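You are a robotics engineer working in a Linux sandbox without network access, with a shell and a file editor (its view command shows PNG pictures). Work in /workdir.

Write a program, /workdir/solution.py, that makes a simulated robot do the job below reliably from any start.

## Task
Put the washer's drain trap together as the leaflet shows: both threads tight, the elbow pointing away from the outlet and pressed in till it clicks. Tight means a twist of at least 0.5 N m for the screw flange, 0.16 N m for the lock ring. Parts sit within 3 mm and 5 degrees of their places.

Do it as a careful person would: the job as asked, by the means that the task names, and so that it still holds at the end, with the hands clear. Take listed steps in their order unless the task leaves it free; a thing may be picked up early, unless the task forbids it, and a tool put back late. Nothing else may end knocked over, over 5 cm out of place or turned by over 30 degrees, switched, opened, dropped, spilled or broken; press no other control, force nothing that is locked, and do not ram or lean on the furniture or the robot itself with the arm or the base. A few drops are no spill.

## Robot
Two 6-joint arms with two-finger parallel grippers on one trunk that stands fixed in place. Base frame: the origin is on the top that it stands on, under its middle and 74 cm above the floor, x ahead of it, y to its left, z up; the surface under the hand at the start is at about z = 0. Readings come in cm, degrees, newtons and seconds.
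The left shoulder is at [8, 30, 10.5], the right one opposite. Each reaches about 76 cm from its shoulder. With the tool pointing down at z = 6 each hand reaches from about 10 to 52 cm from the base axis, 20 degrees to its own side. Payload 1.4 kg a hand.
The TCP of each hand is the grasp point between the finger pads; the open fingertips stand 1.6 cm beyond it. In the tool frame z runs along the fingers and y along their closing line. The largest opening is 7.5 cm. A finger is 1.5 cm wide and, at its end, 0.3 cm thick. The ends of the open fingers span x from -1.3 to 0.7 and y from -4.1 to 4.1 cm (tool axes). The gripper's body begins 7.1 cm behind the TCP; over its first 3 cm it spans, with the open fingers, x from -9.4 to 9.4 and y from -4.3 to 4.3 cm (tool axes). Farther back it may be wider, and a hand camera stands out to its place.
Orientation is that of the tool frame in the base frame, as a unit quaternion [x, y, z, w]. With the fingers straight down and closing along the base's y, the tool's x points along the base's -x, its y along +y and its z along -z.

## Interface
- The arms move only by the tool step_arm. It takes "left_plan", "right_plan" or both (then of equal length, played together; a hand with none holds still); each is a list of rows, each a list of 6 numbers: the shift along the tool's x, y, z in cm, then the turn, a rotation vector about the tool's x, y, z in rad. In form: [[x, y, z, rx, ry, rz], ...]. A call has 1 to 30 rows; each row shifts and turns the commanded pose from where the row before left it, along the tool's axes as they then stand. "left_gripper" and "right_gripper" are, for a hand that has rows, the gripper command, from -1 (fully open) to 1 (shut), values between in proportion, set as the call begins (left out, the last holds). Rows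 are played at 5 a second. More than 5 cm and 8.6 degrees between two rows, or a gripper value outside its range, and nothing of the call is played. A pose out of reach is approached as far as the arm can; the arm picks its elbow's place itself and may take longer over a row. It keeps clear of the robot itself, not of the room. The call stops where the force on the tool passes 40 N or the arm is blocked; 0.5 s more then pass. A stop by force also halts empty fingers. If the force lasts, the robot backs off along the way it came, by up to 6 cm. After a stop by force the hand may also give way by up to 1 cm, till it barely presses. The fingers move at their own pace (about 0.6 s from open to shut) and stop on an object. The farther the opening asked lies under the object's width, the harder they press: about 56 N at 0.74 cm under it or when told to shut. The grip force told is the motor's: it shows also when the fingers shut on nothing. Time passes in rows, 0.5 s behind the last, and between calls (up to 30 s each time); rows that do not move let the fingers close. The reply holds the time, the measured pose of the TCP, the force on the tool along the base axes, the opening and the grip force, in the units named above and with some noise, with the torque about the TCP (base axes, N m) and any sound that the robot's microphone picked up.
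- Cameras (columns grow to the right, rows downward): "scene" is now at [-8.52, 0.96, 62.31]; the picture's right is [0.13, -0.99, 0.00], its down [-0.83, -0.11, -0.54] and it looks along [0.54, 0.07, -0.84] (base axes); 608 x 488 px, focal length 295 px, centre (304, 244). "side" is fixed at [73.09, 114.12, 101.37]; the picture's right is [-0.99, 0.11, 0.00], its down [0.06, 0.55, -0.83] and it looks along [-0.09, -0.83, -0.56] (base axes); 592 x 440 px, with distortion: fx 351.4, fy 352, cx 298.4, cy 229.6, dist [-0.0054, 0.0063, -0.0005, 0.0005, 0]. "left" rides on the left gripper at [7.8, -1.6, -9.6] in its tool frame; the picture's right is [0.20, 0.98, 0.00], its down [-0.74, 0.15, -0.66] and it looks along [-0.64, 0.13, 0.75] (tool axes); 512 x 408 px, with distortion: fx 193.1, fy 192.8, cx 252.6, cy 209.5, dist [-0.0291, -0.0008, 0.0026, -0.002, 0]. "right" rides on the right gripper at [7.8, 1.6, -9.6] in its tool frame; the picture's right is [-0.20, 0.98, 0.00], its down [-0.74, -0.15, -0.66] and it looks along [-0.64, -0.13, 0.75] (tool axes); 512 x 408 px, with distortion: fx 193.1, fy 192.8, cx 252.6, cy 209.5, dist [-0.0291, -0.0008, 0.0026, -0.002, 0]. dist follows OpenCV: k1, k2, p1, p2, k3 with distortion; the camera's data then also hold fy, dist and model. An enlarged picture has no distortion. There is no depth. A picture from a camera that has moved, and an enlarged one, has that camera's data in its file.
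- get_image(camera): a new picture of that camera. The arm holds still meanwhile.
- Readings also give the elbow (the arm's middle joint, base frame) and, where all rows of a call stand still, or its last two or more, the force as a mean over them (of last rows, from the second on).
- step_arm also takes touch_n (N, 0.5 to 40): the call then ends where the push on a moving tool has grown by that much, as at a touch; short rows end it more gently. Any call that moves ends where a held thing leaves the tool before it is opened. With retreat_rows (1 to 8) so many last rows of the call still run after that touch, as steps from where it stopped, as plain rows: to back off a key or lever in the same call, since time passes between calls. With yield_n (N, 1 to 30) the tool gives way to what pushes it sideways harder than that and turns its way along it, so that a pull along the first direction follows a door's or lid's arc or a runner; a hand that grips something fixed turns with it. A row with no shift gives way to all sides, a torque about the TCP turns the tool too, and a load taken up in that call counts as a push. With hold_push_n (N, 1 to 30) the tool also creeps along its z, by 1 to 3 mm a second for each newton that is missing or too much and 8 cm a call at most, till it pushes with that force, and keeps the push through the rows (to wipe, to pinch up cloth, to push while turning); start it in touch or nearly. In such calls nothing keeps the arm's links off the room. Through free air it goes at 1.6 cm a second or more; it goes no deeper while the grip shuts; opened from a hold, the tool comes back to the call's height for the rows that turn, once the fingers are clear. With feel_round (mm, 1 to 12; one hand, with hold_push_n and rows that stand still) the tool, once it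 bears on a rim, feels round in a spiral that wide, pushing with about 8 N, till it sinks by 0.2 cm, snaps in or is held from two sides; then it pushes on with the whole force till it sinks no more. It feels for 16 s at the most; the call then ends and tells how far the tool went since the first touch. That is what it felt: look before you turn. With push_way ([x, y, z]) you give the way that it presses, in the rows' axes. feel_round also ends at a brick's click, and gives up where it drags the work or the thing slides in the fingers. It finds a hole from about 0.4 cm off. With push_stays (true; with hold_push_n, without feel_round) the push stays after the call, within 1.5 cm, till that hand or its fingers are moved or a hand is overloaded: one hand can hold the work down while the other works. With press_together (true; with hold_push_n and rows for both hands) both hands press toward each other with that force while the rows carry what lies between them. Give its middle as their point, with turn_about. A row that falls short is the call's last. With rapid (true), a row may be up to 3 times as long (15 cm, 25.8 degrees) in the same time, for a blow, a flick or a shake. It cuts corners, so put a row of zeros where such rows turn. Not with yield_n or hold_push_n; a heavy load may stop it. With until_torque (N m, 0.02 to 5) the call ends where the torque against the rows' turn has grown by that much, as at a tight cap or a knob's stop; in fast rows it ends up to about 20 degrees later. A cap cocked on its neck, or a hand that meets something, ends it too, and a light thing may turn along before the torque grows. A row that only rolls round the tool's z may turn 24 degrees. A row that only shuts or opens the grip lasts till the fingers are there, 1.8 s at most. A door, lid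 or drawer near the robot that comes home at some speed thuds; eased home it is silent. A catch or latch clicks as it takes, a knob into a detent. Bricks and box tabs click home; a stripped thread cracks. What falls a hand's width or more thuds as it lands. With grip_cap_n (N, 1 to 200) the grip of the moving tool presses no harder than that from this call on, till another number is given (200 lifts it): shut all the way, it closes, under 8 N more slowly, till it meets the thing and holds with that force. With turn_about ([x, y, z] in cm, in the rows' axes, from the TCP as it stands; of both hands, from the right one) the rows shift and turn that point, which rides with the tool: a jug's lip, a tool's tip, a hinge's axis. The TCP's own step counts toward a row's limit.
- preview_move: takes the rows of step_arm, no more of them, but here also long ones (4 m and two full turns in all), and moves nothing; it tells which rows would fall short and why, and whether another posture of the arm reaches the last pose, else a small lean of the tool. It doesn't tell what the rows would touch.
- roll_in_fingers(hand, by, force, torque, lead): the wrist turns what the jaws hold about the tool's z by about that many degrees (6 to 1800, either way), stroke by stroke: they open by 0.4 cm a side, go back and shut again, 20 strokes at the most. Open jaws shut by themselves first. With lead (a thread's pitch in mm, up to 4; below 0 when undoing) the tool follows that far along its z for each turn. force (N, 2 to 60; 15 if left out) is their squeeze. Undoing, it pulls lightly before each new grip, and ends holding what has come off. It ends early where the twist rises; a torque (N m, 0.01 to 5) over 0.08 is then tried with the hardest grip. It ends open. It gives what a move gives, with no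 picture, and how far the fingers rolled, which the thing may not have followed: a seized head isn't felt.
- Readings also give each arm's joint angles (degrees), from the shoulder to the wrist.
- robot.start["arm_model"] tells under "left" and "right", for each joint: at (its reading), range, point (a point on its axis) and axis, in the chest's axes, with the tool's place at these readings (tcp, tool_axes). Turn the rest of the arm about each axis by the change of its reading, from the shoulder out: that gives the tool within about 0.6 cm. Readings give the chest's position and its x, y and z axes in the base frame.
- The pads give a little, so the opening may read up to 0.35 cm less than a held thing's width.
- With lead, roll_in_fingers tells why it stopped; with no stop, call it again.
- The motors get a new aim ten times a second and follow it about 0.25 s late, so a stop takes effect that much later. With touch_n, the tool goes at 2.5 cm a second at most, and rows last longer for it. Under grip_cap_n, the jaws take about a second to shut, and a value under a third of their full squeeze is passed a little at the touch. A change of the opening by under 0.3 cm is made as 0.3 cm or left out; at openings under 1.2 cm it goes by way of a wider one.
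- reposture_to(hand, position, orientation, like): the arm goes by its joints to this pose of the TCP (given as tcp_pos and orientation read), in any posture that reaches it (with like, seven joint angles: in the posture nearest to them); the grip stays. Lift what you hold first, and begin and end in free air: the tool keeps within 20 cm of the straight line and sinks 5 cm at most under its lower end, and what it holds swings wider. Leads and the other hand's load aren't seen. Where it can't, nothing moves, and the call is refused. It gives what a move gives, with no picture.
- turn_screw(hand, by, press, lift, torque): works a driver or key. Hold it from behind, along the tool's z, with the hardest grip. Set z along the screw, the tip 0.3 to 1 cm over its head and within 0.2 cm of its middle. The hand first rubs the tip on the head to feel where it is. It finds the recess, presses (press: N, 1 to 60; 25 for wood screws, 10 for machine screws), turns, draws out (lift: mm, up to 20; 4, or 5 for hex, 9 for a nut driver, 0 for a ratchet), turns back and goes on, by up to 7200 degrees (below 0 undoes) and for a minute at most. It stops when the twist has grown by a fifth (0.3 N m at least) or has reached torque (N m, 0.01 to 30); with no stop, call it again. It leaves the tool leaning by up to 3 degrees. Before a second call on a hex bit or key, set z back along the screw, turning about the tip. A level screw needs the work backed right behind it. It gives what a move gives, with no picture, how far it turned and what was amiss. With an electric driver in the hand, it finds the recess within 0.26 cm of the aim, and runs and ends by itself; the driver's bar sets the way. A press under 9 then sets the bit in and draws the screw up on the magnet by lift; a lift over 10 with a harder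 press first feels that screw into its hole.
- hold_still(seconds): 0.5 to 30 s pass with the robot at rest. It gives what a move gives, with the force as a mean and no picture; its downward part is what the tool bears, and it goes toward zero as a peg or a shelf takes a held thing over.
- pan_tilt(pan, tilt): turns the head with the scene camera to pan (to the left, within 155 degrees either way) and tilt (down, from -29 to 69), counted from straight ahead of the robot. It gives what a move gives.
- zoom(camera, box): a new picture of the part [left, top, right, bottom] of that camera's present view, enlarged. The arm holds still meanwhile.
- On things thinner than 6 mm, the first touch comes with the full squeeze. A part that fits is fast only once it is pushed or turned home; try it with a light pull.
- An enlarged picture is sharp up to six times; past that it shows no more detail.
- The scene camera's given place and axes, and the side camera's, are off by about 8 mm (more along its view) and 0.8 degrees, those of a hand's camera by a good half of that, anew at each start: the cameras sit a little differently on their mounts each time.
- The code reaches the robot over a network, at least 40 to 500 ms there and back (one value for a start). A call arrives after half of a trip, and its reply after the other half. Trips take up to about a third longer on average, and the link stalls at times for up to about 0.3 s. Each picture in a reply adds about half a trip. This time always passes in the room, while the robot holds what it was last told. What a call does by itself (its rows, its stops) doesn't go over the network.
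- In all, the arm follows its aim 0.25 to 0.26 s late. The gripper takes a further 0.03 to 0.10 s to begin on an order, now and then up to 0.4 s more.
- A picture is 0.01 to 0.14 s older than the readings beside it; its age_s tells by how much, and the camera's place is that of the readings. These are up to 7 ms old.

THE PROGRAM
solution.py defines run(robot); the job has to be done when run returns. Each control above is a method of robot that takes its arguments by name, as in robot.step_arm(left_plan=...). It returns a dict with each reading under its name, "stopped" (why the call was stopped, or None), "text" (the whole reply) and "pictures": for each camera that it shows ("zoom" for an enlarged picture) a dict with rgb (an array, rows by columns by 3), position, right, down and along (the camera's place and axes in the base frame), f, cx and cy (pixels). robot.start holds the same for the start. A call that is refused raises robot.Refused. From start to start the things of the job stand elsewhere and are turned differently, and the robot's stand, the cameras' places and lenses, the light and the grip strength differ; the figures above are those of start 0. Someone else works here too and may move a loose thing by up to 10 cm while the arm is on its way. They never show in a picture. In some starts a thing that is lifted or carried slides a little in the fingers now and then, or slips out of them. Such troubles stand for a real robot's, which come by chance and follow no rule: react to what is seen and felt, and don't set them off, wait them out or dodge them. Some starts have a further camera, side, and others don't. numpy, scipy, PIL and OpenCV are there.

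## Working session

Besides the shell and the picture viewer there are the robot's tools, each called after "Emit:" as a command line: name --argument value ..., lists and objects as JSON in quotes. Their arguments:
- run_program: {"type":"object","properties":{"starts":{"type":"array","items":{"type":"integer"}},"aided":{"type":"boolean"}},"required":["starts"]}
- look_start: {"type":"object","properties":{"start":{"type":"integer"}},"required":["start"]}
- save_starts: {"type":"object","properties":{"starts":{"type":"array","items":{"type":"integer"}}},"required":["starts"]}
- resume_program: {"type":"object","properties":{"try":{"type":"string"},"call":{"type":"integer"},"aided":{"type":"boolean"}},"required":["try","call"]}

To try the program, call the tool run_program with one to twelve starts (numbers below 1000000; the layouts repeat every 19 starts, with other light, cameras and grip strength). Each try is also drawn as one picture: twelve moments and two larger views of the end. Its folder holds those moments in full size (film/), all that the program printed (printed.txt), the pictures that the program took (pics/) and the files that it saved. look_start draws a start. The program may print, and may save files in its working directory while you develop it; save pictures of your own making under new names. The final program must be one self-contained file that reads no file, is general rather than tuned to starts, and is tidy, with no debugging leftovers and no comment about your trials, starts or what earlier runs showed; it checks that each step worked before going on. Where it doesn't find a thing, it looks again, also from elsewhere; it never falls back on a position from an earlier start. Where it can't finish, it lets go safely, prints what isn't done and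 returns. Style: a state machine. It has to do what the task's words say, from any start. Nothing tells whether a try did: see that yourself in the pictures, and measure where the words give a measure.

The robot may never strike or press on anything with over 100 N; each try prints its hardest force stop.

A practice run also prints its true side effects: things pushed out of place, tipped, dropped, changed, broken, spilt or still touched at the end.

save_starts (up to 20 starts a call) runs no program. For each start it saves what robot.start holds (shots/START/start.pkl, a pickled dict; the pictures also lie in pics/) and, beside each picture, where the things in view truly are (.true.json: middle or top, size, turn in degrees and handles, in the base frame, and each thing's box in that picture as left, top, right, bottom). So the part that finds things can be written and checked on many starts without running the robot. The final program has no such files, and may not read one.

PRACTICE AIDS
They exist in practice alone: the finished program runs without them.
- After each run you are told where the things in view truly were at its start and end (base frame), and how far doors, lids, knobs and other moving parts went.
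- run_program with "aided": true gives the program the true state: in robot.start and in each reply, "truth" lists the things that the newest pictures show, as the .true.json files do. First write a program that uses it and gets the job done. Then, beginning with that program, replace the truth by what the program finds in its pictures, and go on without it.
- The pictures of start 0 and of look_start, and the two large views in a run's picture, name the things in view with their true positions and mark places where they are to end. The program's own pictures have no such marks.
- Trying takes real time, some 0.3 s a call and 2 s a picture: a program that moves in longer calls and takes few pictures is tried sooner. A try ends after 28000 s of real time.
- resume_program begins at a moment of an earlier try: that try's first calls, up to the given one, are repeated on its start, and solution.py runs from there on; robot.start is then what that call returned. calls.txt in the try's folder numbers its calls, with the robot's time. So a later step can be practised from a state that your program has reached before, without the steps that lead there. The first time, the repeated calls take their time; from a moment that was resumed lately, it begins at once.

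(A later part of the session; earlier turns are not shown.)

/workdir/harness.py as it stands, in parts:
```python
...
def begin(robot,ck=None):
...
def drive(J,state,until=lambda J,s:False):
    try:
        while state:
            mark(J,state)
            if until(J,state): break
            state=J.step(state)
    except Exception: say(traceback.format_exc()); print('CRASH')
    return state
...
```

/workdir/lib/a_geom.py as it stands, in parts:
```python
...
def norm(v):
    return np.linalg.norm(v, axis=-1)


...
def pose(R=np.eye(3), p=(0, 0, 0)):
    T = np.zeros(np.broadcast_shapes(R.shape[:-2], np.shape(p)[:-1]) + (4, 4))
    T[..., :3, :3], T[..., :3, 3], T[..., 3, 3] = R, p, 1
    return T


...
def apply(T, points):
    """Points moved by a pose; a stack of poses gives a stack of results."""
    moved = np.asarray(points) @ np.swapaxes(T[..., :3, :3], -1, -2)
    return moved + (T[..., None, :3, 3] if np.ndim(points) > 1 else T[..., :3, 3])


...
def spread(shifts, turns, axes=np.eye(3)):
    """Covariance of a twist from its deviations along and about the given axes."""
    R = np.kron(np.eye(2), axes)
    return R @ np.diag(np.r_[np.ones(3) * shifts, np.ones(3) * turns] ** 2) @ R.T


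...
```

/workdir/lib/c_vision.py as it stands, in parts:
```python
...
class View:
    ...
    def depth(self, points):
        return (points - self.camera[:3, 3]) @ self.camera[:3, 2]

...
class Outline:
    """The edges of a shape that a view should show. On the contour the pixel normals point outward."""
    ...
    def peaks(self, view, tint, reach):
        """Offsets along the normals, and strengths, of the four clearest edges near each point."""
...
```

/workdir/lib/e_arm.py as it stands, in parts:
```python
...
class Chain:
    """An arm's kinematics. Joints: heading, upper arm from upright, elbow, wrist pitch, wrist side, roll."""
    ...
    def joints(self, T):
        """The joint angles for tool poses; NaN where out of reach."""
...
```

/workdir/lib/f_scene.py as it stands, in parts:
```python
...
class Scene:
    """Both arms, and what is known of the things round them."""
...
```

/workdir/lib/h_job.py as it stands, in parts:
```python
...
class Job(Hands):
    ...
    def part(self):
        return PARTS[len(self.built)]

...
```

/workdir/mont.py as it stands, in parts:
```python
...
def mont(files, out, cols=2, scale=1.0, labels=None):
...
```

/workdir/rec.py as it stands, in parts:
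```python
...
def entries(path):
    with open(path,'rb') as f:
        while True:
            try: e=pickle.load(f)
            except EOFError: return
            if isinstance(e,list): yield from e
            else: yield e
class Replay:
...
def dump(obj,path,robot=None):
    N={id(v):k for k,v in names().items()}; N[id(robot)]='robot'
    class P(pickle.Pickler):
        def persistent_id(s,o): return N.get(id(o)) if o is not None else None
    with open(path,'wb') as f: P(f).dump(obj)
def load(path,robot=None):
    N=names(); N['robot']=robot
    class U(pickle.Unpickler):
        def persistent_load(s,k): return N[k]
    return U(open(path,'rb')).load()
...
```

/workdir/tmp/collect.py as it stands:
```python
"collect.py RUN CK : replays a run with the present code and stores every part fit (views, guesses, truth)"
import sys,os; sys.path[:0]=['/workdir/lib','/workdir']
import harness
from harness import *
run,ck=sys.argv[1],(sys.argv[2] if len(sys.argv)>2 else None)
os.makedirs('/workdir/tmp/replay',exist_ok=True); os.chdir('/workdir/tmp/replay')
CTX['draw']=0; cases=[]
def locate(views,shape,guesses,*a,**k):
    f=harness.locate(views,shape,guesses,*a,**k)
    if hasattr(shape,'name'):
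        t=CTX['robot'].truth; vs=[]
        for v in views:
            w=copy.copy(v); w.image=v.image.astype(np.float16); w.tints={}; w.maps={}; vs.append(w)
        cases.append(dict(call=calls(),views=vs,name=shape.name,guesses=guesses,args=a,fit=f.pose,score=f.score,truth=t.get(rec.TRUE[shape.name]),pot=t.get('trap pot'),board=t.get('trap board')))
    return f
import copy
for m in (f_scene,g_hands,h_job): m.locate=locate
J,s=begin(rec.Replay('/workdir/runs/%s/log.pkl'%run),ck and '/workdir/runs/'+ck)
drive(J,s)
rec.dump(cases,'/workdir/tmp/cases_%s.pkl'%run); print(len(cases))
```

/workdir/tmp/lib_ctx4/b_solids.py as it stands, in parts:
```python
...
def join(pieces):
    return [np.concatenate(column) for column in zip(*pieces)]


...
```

```bash
cd /workdir; cp -r lib tmp/lib_036; (for s in 1 5 15; do python tmp/collect.py 036_start$s; done > tmp/c1.txt 2>&1 &  sed 's#tmp/replay#tmp/replay2#g' tmp/collect.py > tmp/collect2.py; for s in 3 8 12; do python tmp/collect2.py 036_start$s; done > tmp/c2.txt 2>&1; wait); cat tmp/c1.txt tmp/c2.txt; ls -la tmp/cases_*
```

```text
Setback: the pipe caught on its way in.
Setback: the pipe caught on its way in.
Setback: the pipe caught on its way in.
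Setback: the pipe caught on its way in.
Setback: the pipe caught on its way in.
CRASH
85
Setback: the cup is not in the fingers.
Setback: the cup is not seen in the fingers.
Setback: the cup is not seen in the fingers.
Setback: the gasket caught on its way in.
Setback: the gasket caught on its way in.
Setback: the pipe caught on its way in.
Setback: the pipe caught on its way in.
Setback: the pipe caught on its way in.
Setback: the pipe caught on its way in.
Setback: the pipe caught on its way in.
Setback: the pipe is not seen in the fingers.
Setback: the pipe is not seen in the fingers.
Setback: the pipe is not seen in the fingers.
Setback: the pipe is not seen in the fingers.
Setback: the pipe is not seen in the fingers.
Setback: the pipe is not seen in the fingers.
Setback: the pipe is not seen in the fingers.
Setback: the pipe is not seen in the fingers.
Not done: not built in: pipe, basket, lock ring, bush, elbow.
170
Setback: the cup is not seen in the fingers.
Setback: the cup is not seen in the fingers.
Setback: the gasket caught on its way in.
Setback: the gasket caught on its way in.
Setback: the gasket could not be lined up.
Setback: the gasket caught on its way in.
Setback: the gasket caught on its way in.
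Setback: the gasket caught on its way in.
Setback: no place to set the gasket down.
Setback: the gasket caught on its way in.
Setback: the gasket caught on its way in.
Setback: the gasket caught on its way in.
Setback: the gasket caught on its way in.
Setback: the gasket caught on its way in.
Setback: no place to set the gasket down.
Not done: not built in: gasket, flange, pipe, basket, lock ring, bush, elbow.
106
Setback: the gasket caught on its way in.
Setback: the gasket caught on its way in.
Setback: the gasket caught on its way in.
Setback: the gasket caught on its way in.
Setback: the gasket caught on its way in.
CRASH
66
/workdir/lib/f_scene.py:176: RuntimeWarning: invalid value encountered in scalar power
  half = np.minimum(max(lens['f'] * radius / local[2] * stretch ** .5, 36) * np.array([1.25, 1]), size / 2)
Setback: the gasket caught on its way in.
Setback: the gasket caught on its way in.
Setback: the pipe caught on its way in.
Setback: the pipe caught on its way in.
Setback: the pipe caught on its way in.
Setback: the pipe caught on its way in.
Setback: the pipe caught on its way in.
Setback: NaN is not a number from 0 to 512.
Setback: the pipe is not seen in the fingers.
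Setback: the pipe is not seen in the fingers.
Setback: the pipe is not seen in the fingers.
Setback: the pipe is not seen in the fingers.
Setback: the pipe is not seen in the fingers.
Setback: the pipe is not seen in the fingers.
Setback: the pipe is not seen in the fingers.
Not done: not built in: pipe, basket, lock ring, bush, elbow.
153
/workdir/lib/f_scene.py:176: RuntimeWarning: invalid value encountered in scalar power
  half = np.minimum(max(lens['f'] * radius / local[2] * stretch ** .5, 36) * np.array([1.25, 1]), size / 2)
Setback: NaN is not a number from 0 to 512.
Setback: the left camera does not make out the pot.
Setback: the left camera does not make out the pot.
Setback: the left camera does not make out the pot.
Not done: not built in: cup, gasket, flange, pipe, basket, lock ring, bush, elbow.
29
-rw-r--r-- 1 agent agent 129220813 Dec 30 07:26 tmp/cases_035_start0.pkl
-rw-r--r-- 1 agent agent 167690270 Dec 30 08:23 tmp/cases_036_start1.pkl
-rw-r--r-- 1 agent agent  37078259 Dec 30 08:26 tmp/cases_036_start12.pkl
-rw-r--r-- 1 agent agent 226513239 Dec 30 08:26 tmp/cases_036_start15.pkl
-rw-r--r-- 1 agent agent 125924035 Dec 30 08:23 tmp/cases_036_start3.pkl
-rw-r--r-- 1 agent agent 334508897 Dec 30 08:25 tmp/cases_036_start5.pkl
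-rw-r--r-- 1 agent agent 288478168 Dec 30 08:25 tmp/cases_036_start8.pkl
```

```bash
cd /workdir; cat > tmp/cs.py <<'E'
import sys; sys.path[:0]=['/workdir/lib','/workdir']
import os; os.environ['OMP_NUM_THREADS']='1'
from h_job import *
import rec,dev,collections
BY={p.name:p for p in PARTS}
def cases(run):
    C=rec.load('/workdir/tmp/cases_%s.pkl'%run)
    for c in C:
        c['run']=run; c['part']=BY[c['name']]
        c['true']=np.array(c['truth']['centre'])-(np.array(c['board']['centre'])*[1,1,0]+[2,0,0]) if c['truth'] and c['board'] else None
    return C
def views(c):
    import copy
    out=[]
    for v in c['views']:
        w=copy.copy(v); w.image=v.image.astype(np.float32); w.tints={}; w.maps={}; out.append(w)
    return out
def resid(v,part,T,reach=6):
    o=Outline(v,part,T)
    if len(o.points)<12: return None
    off,st=o.peaks(v,part.tint,reach)
    w=st*np.exp(-.5*(off/4)**2); k=w.argmax(1); i=np.arange(len(k))
    return o,off[i,k]*v.depth(apply(T,o.points))/v.f,st[i,k]
E
cat > tmp/t1.py <<'E'
from cs import *
for run in sys.argv[1:]:
  C=cases(run)
  for name in ('cup','pipe','flange','gasket'):
    R=collections.defaultdict(list); n=0; dz=[]
    for c in C:
        if c['name']!=name or len(c['views'])<2 or n>=8: continue
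        n+=1; part=c['part']
        for v in views(c):
            v.slack=spread(.01,.05*DEG)
            f=fit([v],part,c['fit'],spread(.5,3*DEG))
            dz.append(v.depth(apply(f.pose,part.centre))-v.depth(apply(c['fit'],part.centre)))
            r=resid(v,part,f.pose)
            if r is None: continue
            o,off,st=r
            for p,d,s,ct in zip(o.points,off,st,o.contour):
                if ct and s>.4: R[(round(norm(p[:2]),2),int(p[2]/2))].append(d)
    print(run,name,'depth %.2f'%np.mean(dz) if dz else '',' '.join('%s:%.3f(%d)'%(k,np.median(x),len(x)) for k,x in sorted(R.items(),key=lambda e:e[0][::-1]) if len(x)>15).replace('np.float64',''))
E
cd tmp; python t1.py 036_start5 036_start1 036_start8
```

```text
036_start5 cup depth 0.11 ((2.69), 0):0.002(109) ((2.7), 0):0.010(25) ((2.74), 0):0.009(24) ((2.76), 0):0.011(24) ((2.8), 0):0.011(23) ((2.82), 0):0.010(24) ((2.86), 0):0.010(21) ((2.88), 0):0.008(22) ((2.9), 0):-0.001(201) ((2.9), 1):0.002(49) ((2.85), 2):0.003(165) ((2.86), 2):-0.008(18) ((2.87), 2):-0.005(19) ((2.88), 2):-0.005(30) ((2.9), 2):-0.006(82)
036_start5 pipe depth 0.16 ((1.87), 0):0.004(78) ((1.97), 0):-0.014(175) ((1.97), 1):-0.025(20) ((1.97), 2):-0.016(44) ((1.97), 3):-0.044(48) ((2.04), 4):0.013(197) ((2.34), 4):-0.021(340) ((2.4), 4):-0.012(235)
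036_start5 flange depth 0.06 ((5.72), 0):0.002(175) ((5.73), 0):0.004(22) ((5.74), 0):0.005(22) ((5.75), 0):0.005(22) ((5.76), 0):0.005(22) ((5.77), 0):0.005(22) ((5.78), 0):0.004(22) ((5.79), 0):0.004(22) ((5.8), 0):-0.025(507) ((2.39), 2):0.043(71) ((2.49), 2):0.164(23)
036_start5 gasket depth 0.39 ((4.89), 0):0.012(200) ((4.96), 0):-0.020(359) ((5.63), 0):-0.029(287) ((5.64), 0):-0.002(69) ((5.66), 0):-0.004(54) ((5.67), 0):-0.003(17) ((5.68), 0):-0.004(67) ((5.7), 0):-0.005(510)
036_start1 cup depth 0.12 ((2.69), 0):-0.023(38) ((2.9), 0):0.004(103) ((2.9), 1):0.002(38) ((2.85), 2):0.006(224) ((2.88), 2):0.003(18) ((2.9), 2):-0.005(91)
036_start1 pipe depth 0.23 ((1.87), 0):-0.005(59) ((1.97), 0):-0.003(126) ((1.97), 1):-0.035(19) ((1.97), 2):-0.020(39) ((1.97), 3):-0.040(45) ((2.04), 4):-0.061(40) ((2.34), 4):-0.041(316) ((2.4), 4):-0.016(282)
036_start1 flange depth 0.10 ((5.72), 0):0.006(129) ((5.8), 0):-0.033(363) ((2.39), 2):0.057(70) ((2.49), 2):0.015(31)
036_start1 gasket depth 0.19 ((4.89), 0):0.012(120) ((4.96), 0):-0.014(129) ((5.63), 0):-0.007(148) ((5.64), 0):0.004(30) ((5.66), 0):0.001(24) ((5.68), 0):-0.003(30) ((5.7), 0):-0.000(242)
036_start8 cup depth 0.10 ((2.69), 0):-0.006(81) ((2.9), 0):0.003(141) ((2.9), 1):-0.005(45) ((2.85), 2):0.002(266) ((2.86), 2):-0.002(17) ((2.87), 2):-0.005(20) ((2.88), 2):-0.010(34) ((2.89), 2):-0.011(18) ((2.9), 2):-0.012(129)
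036_start8 pipe depth 0.21 ((1.87), 0):0.005(84) ((1.97), 0):-0.012(169) ((1.97), 1):-0.036(20) ((1.97), 2):-0.040(44) ((1.97), 3):-0.043(56) ((2.04), 4):0.020(76) ((2.34), 4):-0.032(359) ((2.35), 4):-0.025(21) ((2.36), 4):-0.029(20) ((2.37), 4):-0.034(20) ((2.38), 4):-0.035(20) ((2.39), 4):-0.030(20) ((2.4), 4):-0.017(356)
036_start8 flange depth 0.06 ((4.3), 0):-0.079(24) ((5.72), 0):0.001(233) ((5.73), 0):-0.017(27) ((5.74), 0):-0.015(27) ((5.75), 0):-0.014(27) ((5.76), 0):-0.014(27) ((5.77), 0):-0.013(27) ((5.78), 0):-0.025(28) ((5.79), 0):-0.037(27) ((5.8), 0):-0.016(638) ((2.39), 2):0.043(161) ((2.49), 2):0.037(92)
036_start8 gasket depth 0.18 ((4.89), 0):0.015(230) ((4.96), 0):-0.018(352) ((5.63), 0):-0.021(314) ((5.64), 0):0.008(72) ((5.66), 0):0.009(58) ((5.67), 0):-0.009(16) ((5.68), 0):0.009(69) ((5.7), 0):-0.007(522)
```

```bash
cd /workdir; awk '{print}' runs/036_start12/out.txt | cut -c1-170 | grep -vE ' n[0-9]+ ' | head -64
```

```text
== #0 cup start cpu0 wall0 t0
== #10 cup get_bearings cpu1 wall13 t9
  #14 fit station v1 s0.72 e216 sh0.81 (30.31 -2.77 -0.20 t1.6@27 y-3) c from(32.12 -5.72 -2.09 t0.0@0 y0) 
  #16 fit station v1 s0.72 e206 sh0.78 (0.13 -0.21 0.46 t0.6@52 y0) c from(0.00 0.00 0.00 t0.0@0 y0) 
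  #18 fit station v1 s0.71 e179 sh0.75 (0.27 0.12 0.10 t0.2@-79 y1) c from(0.00 0.00 0.00 t0.0@0 y0) 
  #20 fit station v1 s0.76 e222 sh0.80 (-0.05 -0.14 0.07 t0.1@-12 y-0) c from(0.00 0.00 0.00 t0.0@0 y0) 
  #22 fit station v1 s0.65 e138 sh0.76 (-0.07 0.05 -0.10 t0.7@-57 y0) c from(0.00 0.00 0.00 t0.0@0 y0) 
  #24 fit station v1 s0.69 e156 sh0.72 (0.29 0.06 0.13 t0.2@172 y1) c from(0.00 0.00 0.00 t0.0@0 y0) 
  #26 fit station v1 s0.77 e203 sh0.72 (-0.04 -0.01 0.18 t0.7@28 y-0) c from(0.00 0.00 0.00 t0.0@0 y0) 
  #28 fit station v1 s0.67 e145 sh0.81 (0.01 -0.04 -0.07 t0.5@-77 y1) c from(0.00 0.00 0.00 t0.0@0 y0) 
  #31 fit station v1 s0.70 e187 sh0.76 (-1.00 0.13 0.27 t0.5@110 y3) c from(0.00 0.00 0.00 t0.0@0 y0) 
  #33 fit station v1 s0.66 e159 sh0.86 (0.26 -0.31 -0.15 t0.7@147 y-0) c from(0.00 0.00 0.00 t0.0@0 y0) 
  #35 fit station v1 s0.73 e166 sh0.65 (-0.11 0.10 -0.14 t0.3@-119 y1) c from(0.00 0.00 0.00 t0.0@0 y0) 
  #37 fit station v1 s0.65 e153 sh0.79 (-0.30 0.04 -0.10 t0.3@9 y-0) c from(0.00 0.00 0.00 t0.0@0 y0) 
  #39 fit station v1 s0.65 e144 sh0.76 (0.02 -0.18 -0.00 t0.2@39 y-0) c from(0.00 0.00 0.00 t0.0@0 y0) 
  #41 fit station v1 s0.72 e201 sh0.85 (0.21 -0.08 0.10 t0.2@-156 y-0) c from(0.00 0.00 0.00 t0.0@0 y0) 
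  #43 fit station v1 s0.66 e156 sh0.79 (-0.18 -0.13 -0.12 t0.5@94 y0) c from(0.00 0.00 0.00 t0.0@0 y0) 
  #57 fit gasket v1 s0.07 e-13 sh0.64 (-25.14 27.97 1.67 t16.2@116 y-157) c[-25.18  28.04   1.95] from(-25.32 29.74 1.72 t18.0@-113 y-23) TRUE [ 3.5 21.   2.4] t0 y-90.0
  #66 fit gasket v1 s0.00 e-inf sh0.00 (-33.80 -13.00 0.00 t0.0@0 y0) c[-33.8 -13.    0.3] from(-33.80 -13.00 0.00 t0.0@0 y0) TRUE [ 3.5 21.   2.4] t0 y-90.0
  #68 fit flange v1 s0.16 e-18 sh0.97 (5.26 -17.49 1.00 t1.8@-157 y-0) c[  5.19 -17.52   3.4 ] from(4.54 -17.98 0.90 t0.0@0 y0) TRUE [ -8.  -22.8   3.3] t0 y-90.0
  #68 fit flange v1 s0.15 e-11 sh1.00 (5.78 -19.06 5.93 t155.5@-96 y-170) c[  5.68 -20.05   3.74] from(5.35 -15.88 6.19 t162.0@180 y90) TRUE [ -8.  -22.8   3.3] t0 y-90.0
  #68 fit flange v1 s0.23 e-2 sh0.97 (5.41 -17.51 7.02 t126.7@-84 y9) c[  5.61 -19.42   5.58] from(2.31 -20.57 6.00 t136.0@90 y180) TRUE [ -8.  -22.8   3.3] t0 y-90.0
  #70 fit flange v1 s0.50 e47 sh1.00 (-7.90 -22.55 0.95 t0.6@152 y0) c[ -7.93 -22.54   3.35] from(-8.90 -22.19 0.90 t0.0@0 y0) TRUE [ -8.  -22.8   3.3] t0 y-90.0
  #70 fit flange v1 s0.24 e-1 sh1.00 (-9.68 -22.56 6.02 t171.1@127 y34) c[ -9.91 -22.26   3.65] from(-9.58 -22.82 6.19 t162.0@135 y45) TRUE [ -8.  -22.8   3.3] t0 y-90.0
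  #70 fit flange v1 s0.19 e-7 sh1.00 (-9.64 -22.46 6.38 t161.9@-169 y-69) c[-10.37 -22.6    4.1 ] from(-10.95 -22.92 6.25 t154.0@68 y157) TRUE [ -8.  -22.8   3.3] t0 y-90
  #72 fit pipe v1 s0.68 e71 sh0.98 (11.26 -27.15 0.78 t0.4@47 y-0) c[ 11.28 -27.12   5.48] from(11.20 -27.00 0.90 t0.0@0 y0) TRUE [ 11.3 -27.2   5.6] t0 y-32.0
  #72 fit pipe v1 s0.33 e5 sh1.00 (9.47 -27.10 4.61 t101.2@-2 y87) c[ 14.08 -27.27   3.7 ] from(8.55 -27.39 2.84 t87.0@-0 y90) TRUE [ 11.3 -27.2   5.6] t0 y-32.0
  #72 fit pipe v1 s0.28 e2 sh1.00 (11.45 -27.19 10.40 t178.7@-16 y148) c[ 11.56 -27.22   5.7 ] from(11.52 -27.41 10.30 t180.0@-90 y0) TRUE [ 11.3 -27.2   5.6] t0 y-32.0
  #79 fit basket v1 s0.00 e-inf sh0.00 (-15.10 3.50 0.90 t0.0@0 y0) c[-15.1    3.5    3.55] from(-15.10 3.50 0.90 t0.0@0 y0) TRUE [-14.8   2.9   3.6] t0 y34.0
  #79 fit basket v1 s0.00 e-inf sh0.00 (-15.10 6.10 2.26 t79.0@-90 y0) c[-15.1    3.5    2.77] from(-15.10 6.10 2.26 t79.0@-90 y0) TRUE [-14.8   2.9   3.6] t0 y34.0
  #79 fit basket v1 s0.00 e-inf sh0.00 (-15.10 5.37 5.00 t135.0@-90 y0) c[-15.1    3.5    3.13] from(-15.10 5.37 5.00 t135.0@-90 y0) TRUE [-14.8   2.9   3.6] t0 y34.0
  #81 fit basket v1 s0.65 e33 sh1.00 (-14.60 3.15 1.08 t2.8@-156 y-90) c[-14.72   3.1    3.73] from(-15.56 3.23 1.30 t18.0@-45 y45) TRUE [-14.8   2.9   3.6] t0 y34.0
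  #81 fit basket v1 s0.24 e-1 sh1.00 (-12.97 4.12 2.82 t98.1@-177 y-87) c[-15.59   3.99   2.45] from(-12.92 3.29 2.63 t97.0@180 y-90) TRUE [-14.8   2.9   3.6] t0 y34.0
  #81 fit basket v1 s0.36 e6 sh1.00 (-15.31 2.73 6.10 t153.5@53 y151) c[-14.6    3.68   3.73] from(-14.96 2.46 5.85 t153.0@-68 y23) TRUE [-14.8   2.9   3.6] t0 y34.0
  #83 fit lock ring v1 s0.43 e23 sh1.00 (-15.90 27.66 1.23 t14.5@-178 y-112) c[-16.32  27.64   2.88] from(-15.66 27.30 1.02 t18.0@157 y-113) TRUE [-16.5  27.3   2.4] t15 
  #83 fit lock ring v1 s0.25 e-0 sh1.00 (-15.32 26.35 3.90 t109.9@155 y-116) c[-16.77  27.02   3.32] from(-16.40 25.19 3.95 t108.0@90 y180) TRUE [-16.5  27.3   2.4] t15 y
  #83 fit lock ring v1 s0.31 e3 sh1.00 (-16.36 27.61 4.68 t156.1@-87 y-175) c[-16.33  26.92   3.13] from(-16.30 27.02 4.78 t162.0@-113 y158) TRUE [-16.5  27.3   2.4] t15 
  #85 fit bush v1 s0.59 e50 sh1.00 (-23.85 11.91 0.16 t1.8@-44 y-0) c[-23.82  11.88   1.26] from(-23.93 11.91 0.00 t0.0@0 y0) TRUE [-23.7  11.6   1.1] t0 y-151.0
  #85 fit bush v1 s0.49 e20 sh1.00 (-22.10 10.92 2.04 t90.6@151 y-118) c[-23.06  11.45   2.03] from(-21.67 11.06 2.25 t89.0@157 y-113) TRUE [-23.7  11.6   1.1] t0 y-151.0
  #85 fit bush v1 s0.27 e1 sh1.00 (-23.94 11.87 2.02 t176.8@-39 y102) c[-23.89  11.83   0.93] from(-23.47 12.38 2.77 t162.0@-90 y180) TRUE [-23.7  11.6   1.1] t0 y-151.0
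  #87 fit elbow v1 s0.23 e-2 sh1.00 (-11.96 -12.17 0.94 t19.0@-130 y115) c[-13.53 -11.02   4.06] from(-12.75 -13.11 1.31 t18.0@45 y135) TRUE [-13.  -10.1   2.6] t97 y141.
  #87 fit elbow v1 s0.61 e42 sh1.00 (-13.37 -13.55 2.99 t96.3@50 y140) c[-13.1   -9.9    2.66] from(-13.98 -13.92 3.55 t87.8@44 y119) TRUE [-13.  -10.1   2.6] t97 y141.0
  #87 fit elbow v1 s0.32 e9 sh1.00 (-14.64 -6.80 2.21 t82.9@-28 y-135) c[-13.08  -9.98   3.18] from(-15.22 -6.69 3.29 t105.4@-26 y-132) TRUE [-13.  -10.1   2.6] t97 y141.
  #89 fit cup v1 s0.69 e72 sh1.00 (4.36 -18.18 0.81 t0.3@15 y0) c[  4.38 -18.17   3.61] from(4.39 -18.19 0.90 t0.0@0 y0) TRUE [  4.5 -18.2   3.7] t0 y-75.0
  #89 fit cup v1 s0.51 e15 sh1.00 (2.49 -19.99 5.57 t117.4@44 y134) c[  4.27 -18.26   4.28] from(2.41 -20.17 3.76 t90.0@45 y135) TRUE [  4.5 -18.2   3.7] t0 y-75.0
  #89 fit cup v1 s0.73 e27 sh1.00 (4.38 -18.16 6.59 t179.8@-12 y156) c[  4.39 -18.16   3.79] from(4.54 -17.91 6.50 t180.0@-90 y0) TRUE [  4.5 -18.2   3.7] t0 y-75.0
PRINT Setback: NaN is not a number from 0 to 512.
   at _answer:53 < call:67 < g:13 < snap:178 < survey:313 < get_bearings:65
== #103 cup get_bearings cpu39 wall252 t197
  #108 fit station v1 s0.00 e-inf sh0.00 (0.00 0.00 0.00 t0.0@0 y0) c from(0.00 0.00 0.00 t0.0@0 y0) 
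  #115 fit station v1 s0.00 e-inf sh0.00 (0.00 0.00 0.00 t0.0@0 y0) c from(0.00 0.00 0.00 t0.0@0 y0) 
  #122 fit station v1 s0.00 e-inf sh0.00 (0.00 0.00 0.00 t0.0@0 y0) c from(0.00 0.00 0.00 t0.0@0 y0) 
  #129 fit station v1 s0.00 e-inf sh0.00 (0.00 0.00 0.00 t0.0@0 y0) c from(0.00 0.00 0.00 t0.0@0 y0) 
  #136 fit station v1 s0.00 e-inf sh0.00 (0.00 0.00 0.00 t0.0@0 y0) c from(0.00 0.00 0.00 t0.0@0 y0) 
  #143 fit station v1 s0.00 e-inf sh0.00 (0.00 0.00 0.00 t0.0@0 y0) c from(0.00 0.00 0.00 t0.0@0 y0) 
  #150 fit station v1 s0.00 e-inf sh0.00 (0.00 0.00 0.00 t0.0@0 y0) c from(0.00 0.00 0.00 t0.0@0 y0) 
  #157 fit station v1 s0.00 e-inf sh0.00 (0.00 0.00 0.00 t0.0@0 y0) c from(0.00 0.00 0.00 t0.0@0 y0) 
  #164 fit station v1 s0.00 e-inf sh0.00 (0.00 0.00 0.00 t0.0@0 y0) c from(0.00 0.00 0.00 t0.0@0 y0) 
  #171 fit station v1 s0.00 e-inf sh0.00 (0.00 0.00 0.00 t0.0@0 y0) c from(0.00 0.00 0.00 t0.0@0 y0) 
PRINT Setback: the left camera does not make out the pot.
   at learn:297 < get_bearings:64
== #171 cup get_bearings cpu52 wall321 t243
  #178 fit station v1 s0.00 e-inf sh0.00 (0.00 0.00 0.00 t0.0@0 y0) c from(0.00 0.00 0.00 t0.0@0 y0) 
  #185 fit station v1 s0.00 e-inf sh0.00 (0.00 0.00 0.00 t0.0@0 y0) c from(0.00 0.00 0.00 t0.0@0 y0) 
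```

```bash
cd /workdir; awk '{n=$0; sub(/^[^#]*#/,"",n); n+=0; if (n>=43 && n<=116) print}' runs/036_start12/out.txt | grep -E ' n[0-9]+ ' | cut -c1-330; cat runs/036_start12/calls.txt | sed -n '44,66p' | cut -c1-200
```

```text
  #44 r n13  tool(-7.59 -33.70 29.35 t134.1@-23 y-20) w7.50 g0 F[ 0.5  1.4 -2.4] M[-0.09 -0.07 -0.04] 
  #45 l n16  tool(-14.37 14.64 22.27 t159.5@-49 y-13) w7.46 g0 F[1.1 0.6 1.9] M[-0.07  0.04  0.05] 
  #47 l n5  tool(-6.45 22.52 22.52 t151.6@-2 y103) w7.46 g0 F[-0.9 -3.1  2.5] M[-0.04  0.07  0.03] 
  #49 l n19  tool(-8.02 39.70 30.46 t131.7@22 y22) w7.46 g0 F[ 0.6 -2.  -4.1] M[ 0.    0.11 -0.01] 
  #50 r n26  tool(-17.98 -10.58 19.00 t163.1@62 y-36) w7.50 g0 F[0.2 0.3 2.3] M[ 0.05  0.03 -0.02] 
  #52 r n5  tool(-10.64 -20.26 20.87 t146.2@9 y-129) w7.50 g0 F[-1.5  0.   2.9] M[ 0.06  0.11 -0.01] 
  #54 r n5  tool(-10.46 -21.50 30.25 t126.1@29 y-79) w7.50 g0 F[ 1.4  0.5 -1.5] M[-0.09  0.07  0.1 ] 
  #55 r n22  tool(-13.09 5.58 53.38 t96.9@82 y121) w7.50 g0 F[-1.5 -1.6 -5.3] M[-0.14 -0.02 -0.08] 
  #56 r n13  tool(-22.39 18.41 18.79 t146.9@128 y-133) w7.50 g0 F[-0.1 -0.3  1. ] M[0.07 0.05 0.06] 
  #58 l n15  tool(-39.53 41.56 57.57 t53.4@49 y20) w7.46 g0 F[ 0.4 -1.6  0.8] M[ 0.02 -0.02 -0.12] 
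  #62 l n45  tool(-37.85 43.48 46.99 t69.4@13 y-27) w7.46 g0 F[-3.2  0.7  4.9] M[-0.05  0.01 -0.02] 
  #65 l n42  tool(-76.01 4.85 43.04 t83.7@-138 y146) w7.46 g0 F[-2.4 -1.4  4. ] M[-0.03  0.05 -0.07] left hand out of reach, approached as far as the arm can: row 3 (row 3: joint 6 at its end (1 is at the shoulder); short by 0.9 cm and 4.0 degrees)
  #67 r n16  tool(0.79 -15.69 17.15 t163.1@29 y44) w7.50 g0 F[3.8 1.8 3.3] M[ 0.02  0.09 -0.02] 
  #69 r n5  tool(-12.22 -16.63 17.53 t161.0@0 y-10) w7.50 g0 F[ 1.4 -0.6  2.1] M[ 0.08 -0.03  0.03] 
  #71 r n10  tool(7.99 -27.79 16.86 t161.7@21 y56) w7.50 g0 F[-4.7  0.5 -3.4] M[-0.03  0.08 -0.04] 
  #74 l n15  tool(-73.07 3.10 42.55 t86.4@-133 y160) w7.46 g0 F[-0.5 -1.7 -0.2] M[-0.09  0.05 -0.04] left hand out of reach, approached as far as the arm can: row 3 (row 3: joint 4, 6 at its end (1 is at the shoulder); short by 3.1 cm and 2.0 degrees)
  #76 l n28  tool(-76.59 9.75 43.32 t85.5@-140 y146) w7.46 g0 F[-0.6  0.7 -4.3] M[ 0.01  0.15 -0.04] left hand out of reach, approached as far as the arm can: row 1 (row 1: joint 4, 6 at its end (1 is at the shoulder); short by 2.0 cm and 2.0 degrees)
  #78 l n25  tool(-73.63 8.35 47.52 t80.8@-134 y151) w7.46 g0 F[-2.2  0.1  1.8] M[-0.01  0.12  0.01] left hand out of reach, approached as far as the arm can: row 1 (row 1: joint 4, 6 at its end (1 is at the shoulder); short by 2.5 cm and 4.0 degrees)
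  #80 r n13  tool(-13.98 -2.84 16.20 t170.8@40 y4) w7.50 g0 F[1.4 3.9 2. ] M[ 0.02  0.01 -0.04] 
  #82 r n8  tool(-15.23 18.69 19.07 t156.7@95 y154) w7.50 g0 F[-2.8 -9.  -5.2] M[ 0.   -0.1   0.02] 
  #84 r n16  tool(-13.75 8.88 16.76 t162.5@136 y124) w7.50 g0 F[2.8 4.7 2.2] M[-0.01 -0.09 -0.05] 
  #86 r n14  tool(-13.51 -13.30 16.13 t169.9@52 y51) w7.50 g0 F[1.  3.1 2.6] M[-0.01  0.06  0.03] 
  #88 r n8  tool(3.91 -22.20 16.28 t163.1@10 y-5) w7.50 g0 F[-3.4 -0.2 -2.5] M[ 0.07  0.07 -0.05] 
  #90 r n8  tool(-7.57 -33.56 29.59 t134.2@-21 y-20) w7.50 g0 F[0.2 2.1 1.5] M[-0.06 -0.05  0.02] 
  #92 l n19  tool(-73.45 3.44 45.17 t84.4@-129 y142) w7.46 g0 F[ 0.2  0.9 -1. ] M[-0.03  0.03  0.02] left hand out of reach, approached as far as the arm can: row 1 (row 1: joint 4, 6 at its end (1 is at the shoulder); short by 2.3 cm and 7.0 degrees)
  #94 l n27  tool(-73.73 5.92 47.99 t81.6@-132 y133) w7.46 g0 F[-0.8  0.9 -0.5] M[0.   0.07 0.06] left hand out of reach, approached as far as the arm can: row 1 (row 1: joint 4, 6 at its end (1 is at the shoulder); short by 2.2 cm and 7.0 degrees)
  #97 l n17  tool(-69.99 17.60 54.92 t79.9@-141 y116) w7.46 g0 F[ 0.8  1.6 -4.9] M[ 0.06  0.03 -0.04] left hand out of reach, approached as far as the arm can: row 6 (row 6: joint 4, 6 at its end (1 is at the shoulder); short by 3.1 cm and 3.0 degrees)
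  #100 l n31  tool(-67.52 25.73 63.13 t65.1@-149 y97) w7.46 g0 F[-0.9  0.2 -1.4] M[-0.01  0.06 -0.05] left hand out of reach, approached as far as the arm can: row 1 (row 1: joint 4, 6 at its end (1 is at the shoulder); short by 1.8 cm and 4.0 degrees)
  #102 l n26  tool(-66.31 11.41 58.07 t70.4@-134 y148) w7.46 g0 F[-0.2  0.6  0.8] M[-0.02  0.06 -0.02] left hand out of reach, approached as far as the arm can: row 1 (row 1: joint 4, 6 at its end (1 is at the shoulder); short by 2.6 cm and 4.0 degrees)
  #105 l n25  tool(-68.48 19.42 56.50 t78.5@-141 y111) w7.46 g0 F[ 0.2  0.1 -2.1] M[-0.01  0.05  0.  ] left hand out of reach, approached as far as the arm can: row 1 (row 1: the arm would meet the robot's body; short by 1.7 cm and 2.0 degrees)
  #107 l n26  tool(-64.48 10.69 58.20 t70.6@-132 y144) w7.46 g0 F[-0.4  0.8 -0.4] M[0.02 0.11 0.05] left hand out of reach, approached as far as the arm can: row 1 (row 1: joint 4, 6 at its end (1 is at the shoulder); short by 2.2 cm and 4.0 degrees)
  #110 l n20  tool(-69.74 17.50 55.82 t78.3@-143 y112) w7.46 g0 F[ 0.   1.  -0.1] M[0.02 0.13 0.08] left hand out of reach, approached as far as the arm can: row 1 (row 1: the arm would meet the robot's body; short by 2.5 cm and 3.0 degrees)
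  #112 l n30  tool(-71.06 25.37 59.07 t65.5@-152 y139) w7.46 g0 F[-1.   1.3 -1.6] M[-0.03  0.08  0.03] left hand out of reach, approached as far as the arm can: row 1 (row 1: joint 4, 6 at its end (1 is at the shoulder); short by 3.4 cm and 7.0 degrees)
  #114 l n29  tool(-65.25 10.99 59.21 t71.4@-130 y137) w7.46 g0 F[-1.   1.2 -0.1] M[0.01 0.09 0.02] left hand out of reach, approached as far as the arm can: row 1 (row 1: joint 4, 6 at its end (1 is at the shoulder); short by 2.9 cm and 6.0 degrees)
44 75.6 s step_arm
45 79.6 s step_arm
46 79.8 s zoom
47 81.5 s step_arm
48 81.7 s zoom
49 86.7 s step_arm
50 92.6 s step_arm
51 92.8 s zoom
52 94.5 s step_arm
53 94.7 s zoom
54 97.6 s step_arm
55 102.7 s step_arm
56 106.1 s step_arm
57 106.3 s zoom
58 122.2 s step_arm
59 123.1 s reposture_to
60 124.2 s step_arm
61 125.3 s step_arm
62 127.0 s step_arm
63 127.9 s reposture_to
64 134.6 s step_arm
65 135.8 s step_arm
66 136.2 s zoom
```

```bash
cd /workdir; cat > tmp/t2.py <<'E'
from cs import *
E=list(rec.entries('/workdir/runs/036_start12/log.pkl'))
st=E[0][2]; ch={s:Chain(st,s) for s in ('left','right')}
print((ch['left'].limits/DEG).round())
def rd(r,s): return pose(Rotation.from_quat(r[s+'_orientation']).as_matrix(), r[s+'_tcp_pos'])
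for i in (49,55,56,58,59,60,61,62,63,64,65,74):
    n,k,r=E[i]; s='right' if 'right_plan' in k else 'left'
    if isinstance(r,str): print(i,n,r); continue
    print(i,n,s,len(k.get(s+'_plan',[])),np.array(r[s+'_joint angles']),(ch[s].joints(rd(r,s))/DEG).round(1),[l for l in r['text'].split('\n') if 'reach' in l or 'postur' in l][:1])
E
cd tmp; python t2.py | cut -c1-260
```

```text
[[-173.  148.]
 [ -88.  118.]
 [ -12.  161.]
 [ -74.  102.]
 [ -88.   88.]
 [-118.  118.]]
49 step_arm left 20 [-19.9 -35.1   0.   95.3  74.4  90.3  -0.2] [ 20.  -35.1  81.6  88.1  -0.1   0.2] []
55 step_arm right 22 [50.7  1.6  0.  37.2 58.1 58.3 32.4] [ 50.8   1.6  23.6  71.8 -31.6  32.3] []
56 step_arm right 14 [73.1 30.4  0.  59.3 69.5 62.8 45.4] [ 73.1  30.4  45.6  83.2 -27.2  45.4] []
58 step_arm left 15 [ -2.9 -65.3   0.   62.   61.2 127.1  -4.2] [-177.1    8.3   60.8  233.    37.2 -175.9] []
59 reposture_to left 0 [ -3.2 -65.2   0.   62.   61.2 127.3  -4.2] [-176.9    8.3   60.8  233.1   37.3 -175.7] []
60 step_arm left 30 [ -1.2 -54.9   0.   35.3  84.8 125.5  -6.8] [-178.8   19.8   43.4  231.7   35.5 -173.1] ['left hand out of reach, approached as far as the arm can: row 2 (row 2: joint 4 at its end (1 is at the shoulder); short by 0.5 cm and 2.0 degrees)']
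61 step_arm left 30 [ -1.2 -54.3   0.   36.   87.3 124.1  -7.3] [-178.8   18.8   43.4  228.9   34.2 -172.7] ['left hand out of reach, approached as far as the arm can: row 1 (row 1: joint 4 at its end (1 is at the shoulder); short by 0.5 cm and 1.0 degrees)']
62 step_arm left 5 [ -3.5 -66.5   0.   50.4  68.6 118.7 -29.4] [-176.6   19.2   53.7 -125.3   28.7 -150.5] []
63 reposture_to left 0 [ -3.4 -66.6   0.   50.1  67.8 118.4 -30.1] [-176.6   19.4   53.5 -124.3   28.4 -149.9] []
64 step_arm left 30 [ -29.1  -72.6    0.    66.   -67.1   80.4 -110. ] [-150.9   11.8   65.2   -3.2   -9.6  -70.1] []
65 step_arm left 17 [ -32.   -73.7    0.    68.5  -82.9   76.3 -116.9] [-148.    10.6   67.1   10.5  -13.7  -63.2] ['left hand out of reach, approached as far as the arm can: row 3 (row 3: joint 6 at its end (1 is at the shoulder); short by 0.9 cm and 4.0 degr
74 step_arm left 15 [ -31.8  -68.5    0.    70.3  -86.6   73.4 -116.8] [-148.2    4.    67.5   13.3  -16.6  -63.2] ['left hand out of reach, approached as far as the arm can: row 3 (row 3: joint 4, 6 at its end (1 is at the shoulder); short by 3.1 cm and 2.0 d
```

```bash
cd /workdir; cat > tmp/t3.py <<'E'
from cs import *
E=list(rec.entries('/workdir/runs/036_start12/log.pkl'))
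ims=[cv2.cvtColor(E[i][2]['pictures']['zoom']['rgb'],cv2.COLOR_RGB2BGR) for i in (46,48,51,53)]
dev.mont(ims,'/workdir/tmp/m.png',2,1.2,['46','48','51','53'])
E
cd tmp; python t3.py
```

```text
(no output)
```

View /workdir/tmp/m.png

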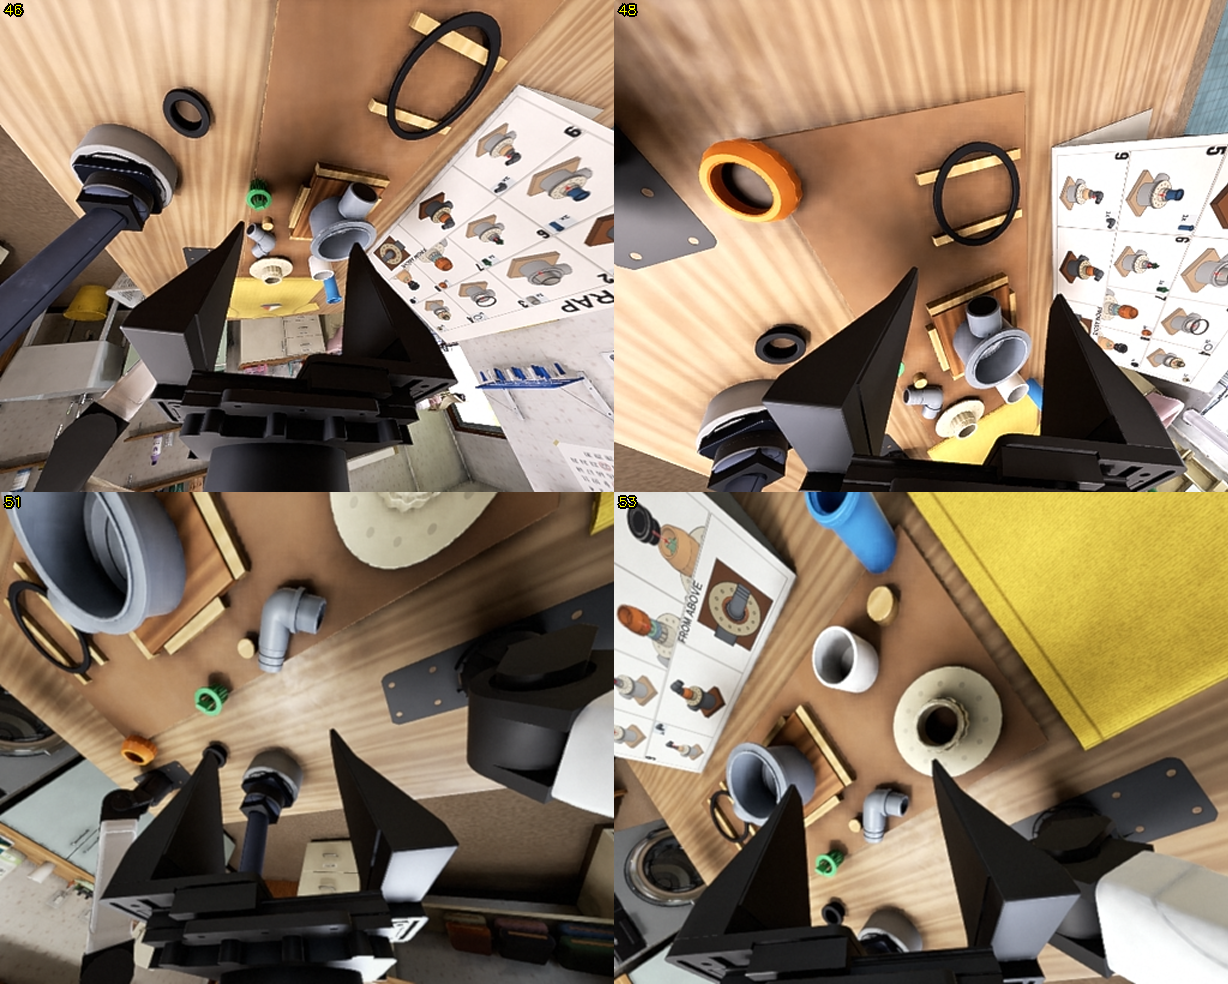

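```bash
cd /workdir; cat > tmp/collect_wide.py <<'E'
"stores the wide survey views of a run (needs the code of that run in LIB)"
import sys,os; sys.path[:0]=['/workdir']
import harness
from harness import *
import copy
run=sys.argv[1]
os.makedirs('/workdir/tmp/replay%s'%run[-1],exist_ok=True); os.chdir('/workdir/tmp/replay%s'%run[-1])
CTX['draw']=0
def search(self,part,views):
    for v in views: v.tints={}; v.maps={}
    E=list(rec.entries('/workdir/runs/%s/log.pkl'%run))[:100]; t={}
    for e in E[::-1]:
        if isinstance(e[2],dict):
            for x in e[2].get('truth') or []: t[x['name']]=x
    rec.dump(dict(views=views,J=self,truth=t),'/workdir/tmp/wide_%s.pkl'%run,CTX['robot']); os._exit(0)
Scene.search=search
J,s=begin(rec.Replay('/workdir/runs/%s/log.pkl'%run))
drive(J,s)
E
(for s in 1 5 15; do python tmp/collect_wide.py 036_start$s; done &  for s in 3 8 12; do python tmp/collect_wide.py 036_start$s; done; wait); ls -la tmp/wide_*; for s in 1 3 5 8 15; do echo "-- $s"; awk '/cup pick/{exit} {print}' runs/036_start$s/out.txt | grep -E 'fit (cup|gasket|flange|pipe|basket|lock|bush|elbow)' | awk '{k=$1" "$3; if(!(k in m)){o[++n]=k; m[k]=0} s=($3=="lock")?$6:$5; sub("s","",s); if(s+0>m[k])m[k]=s+0} END{for(i=1;i<=n;i++) printf "%s:%.2f ",o[i],m[o[i]]; print ""}'; done
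```

```text
-rw-r--r-- 1 agent agent 16660261 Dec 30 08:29 tmp/wide_036_start1.pkl
-rw-r--r-- 1 agent agent 11533254 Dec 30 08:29 tmp/wide_036_start12.pkl
-rw-r--r-- 1 agent agent 14096381 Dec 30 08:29 tmp/wide_036_start15.pkl
-rw-r--r-- 1 agent agent 16660244 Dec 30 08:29 tmp/wide_036_start3.pkl
-rw-r--r-- 1 agent agent 16660093 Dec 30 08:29 tmp/wide_036_start5.pkl
-rw-r--r-- 1 agent agent 14096406 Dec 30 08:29 tmp/wide_036_start8.pkl
-- 1
#59 gasket:0.68 #61 flange:0.31 #63 flange:0.54 #65 pipe:0.54 #67 basket:0.73 #69 lock:0.52 #71 bush:0.58 #73 elbow:0.48 #75 cup:0.65 
-- 3
#59 gasket:0.05 #62 gasket:0.10 #64 flange:0.64 #66 pipe:0.71 #68 basket:0.69 #70 lock:0.49 #72 bush:0.55 #74 elbow:0.49 #76 cup:0.24 #78 cup:0.66 #94 gasket:0.71 
-- 5
#59 gasket:0.70 #61 flange:0.48 #63 pipe:0.61 #65 basket:0.70 #67 lock:0.48 #69 bush:0.58 #71 elbow:0.50 #73 cup:0.61 
-- 8
#57 gasket:0.73 #60 flange:0.19 #62 flange:0.07 #64 flange:0.09 #66 pipe:0.66 #68 basket:0.75 #70 lock:0.56 #72 bush:0.65 #74 elbow:0.48 #76 cup:0.24 #78 cup:0.64 #94 flange:0.58 
-- 15
#57 gasket:0.72 #59 flange:0.58 #61 pipe:0.67 #63 basket:0.75 #65 lock:0.52 #67 bush:0.58 #69 elbow:0.44 #71 cup:0.49 
```

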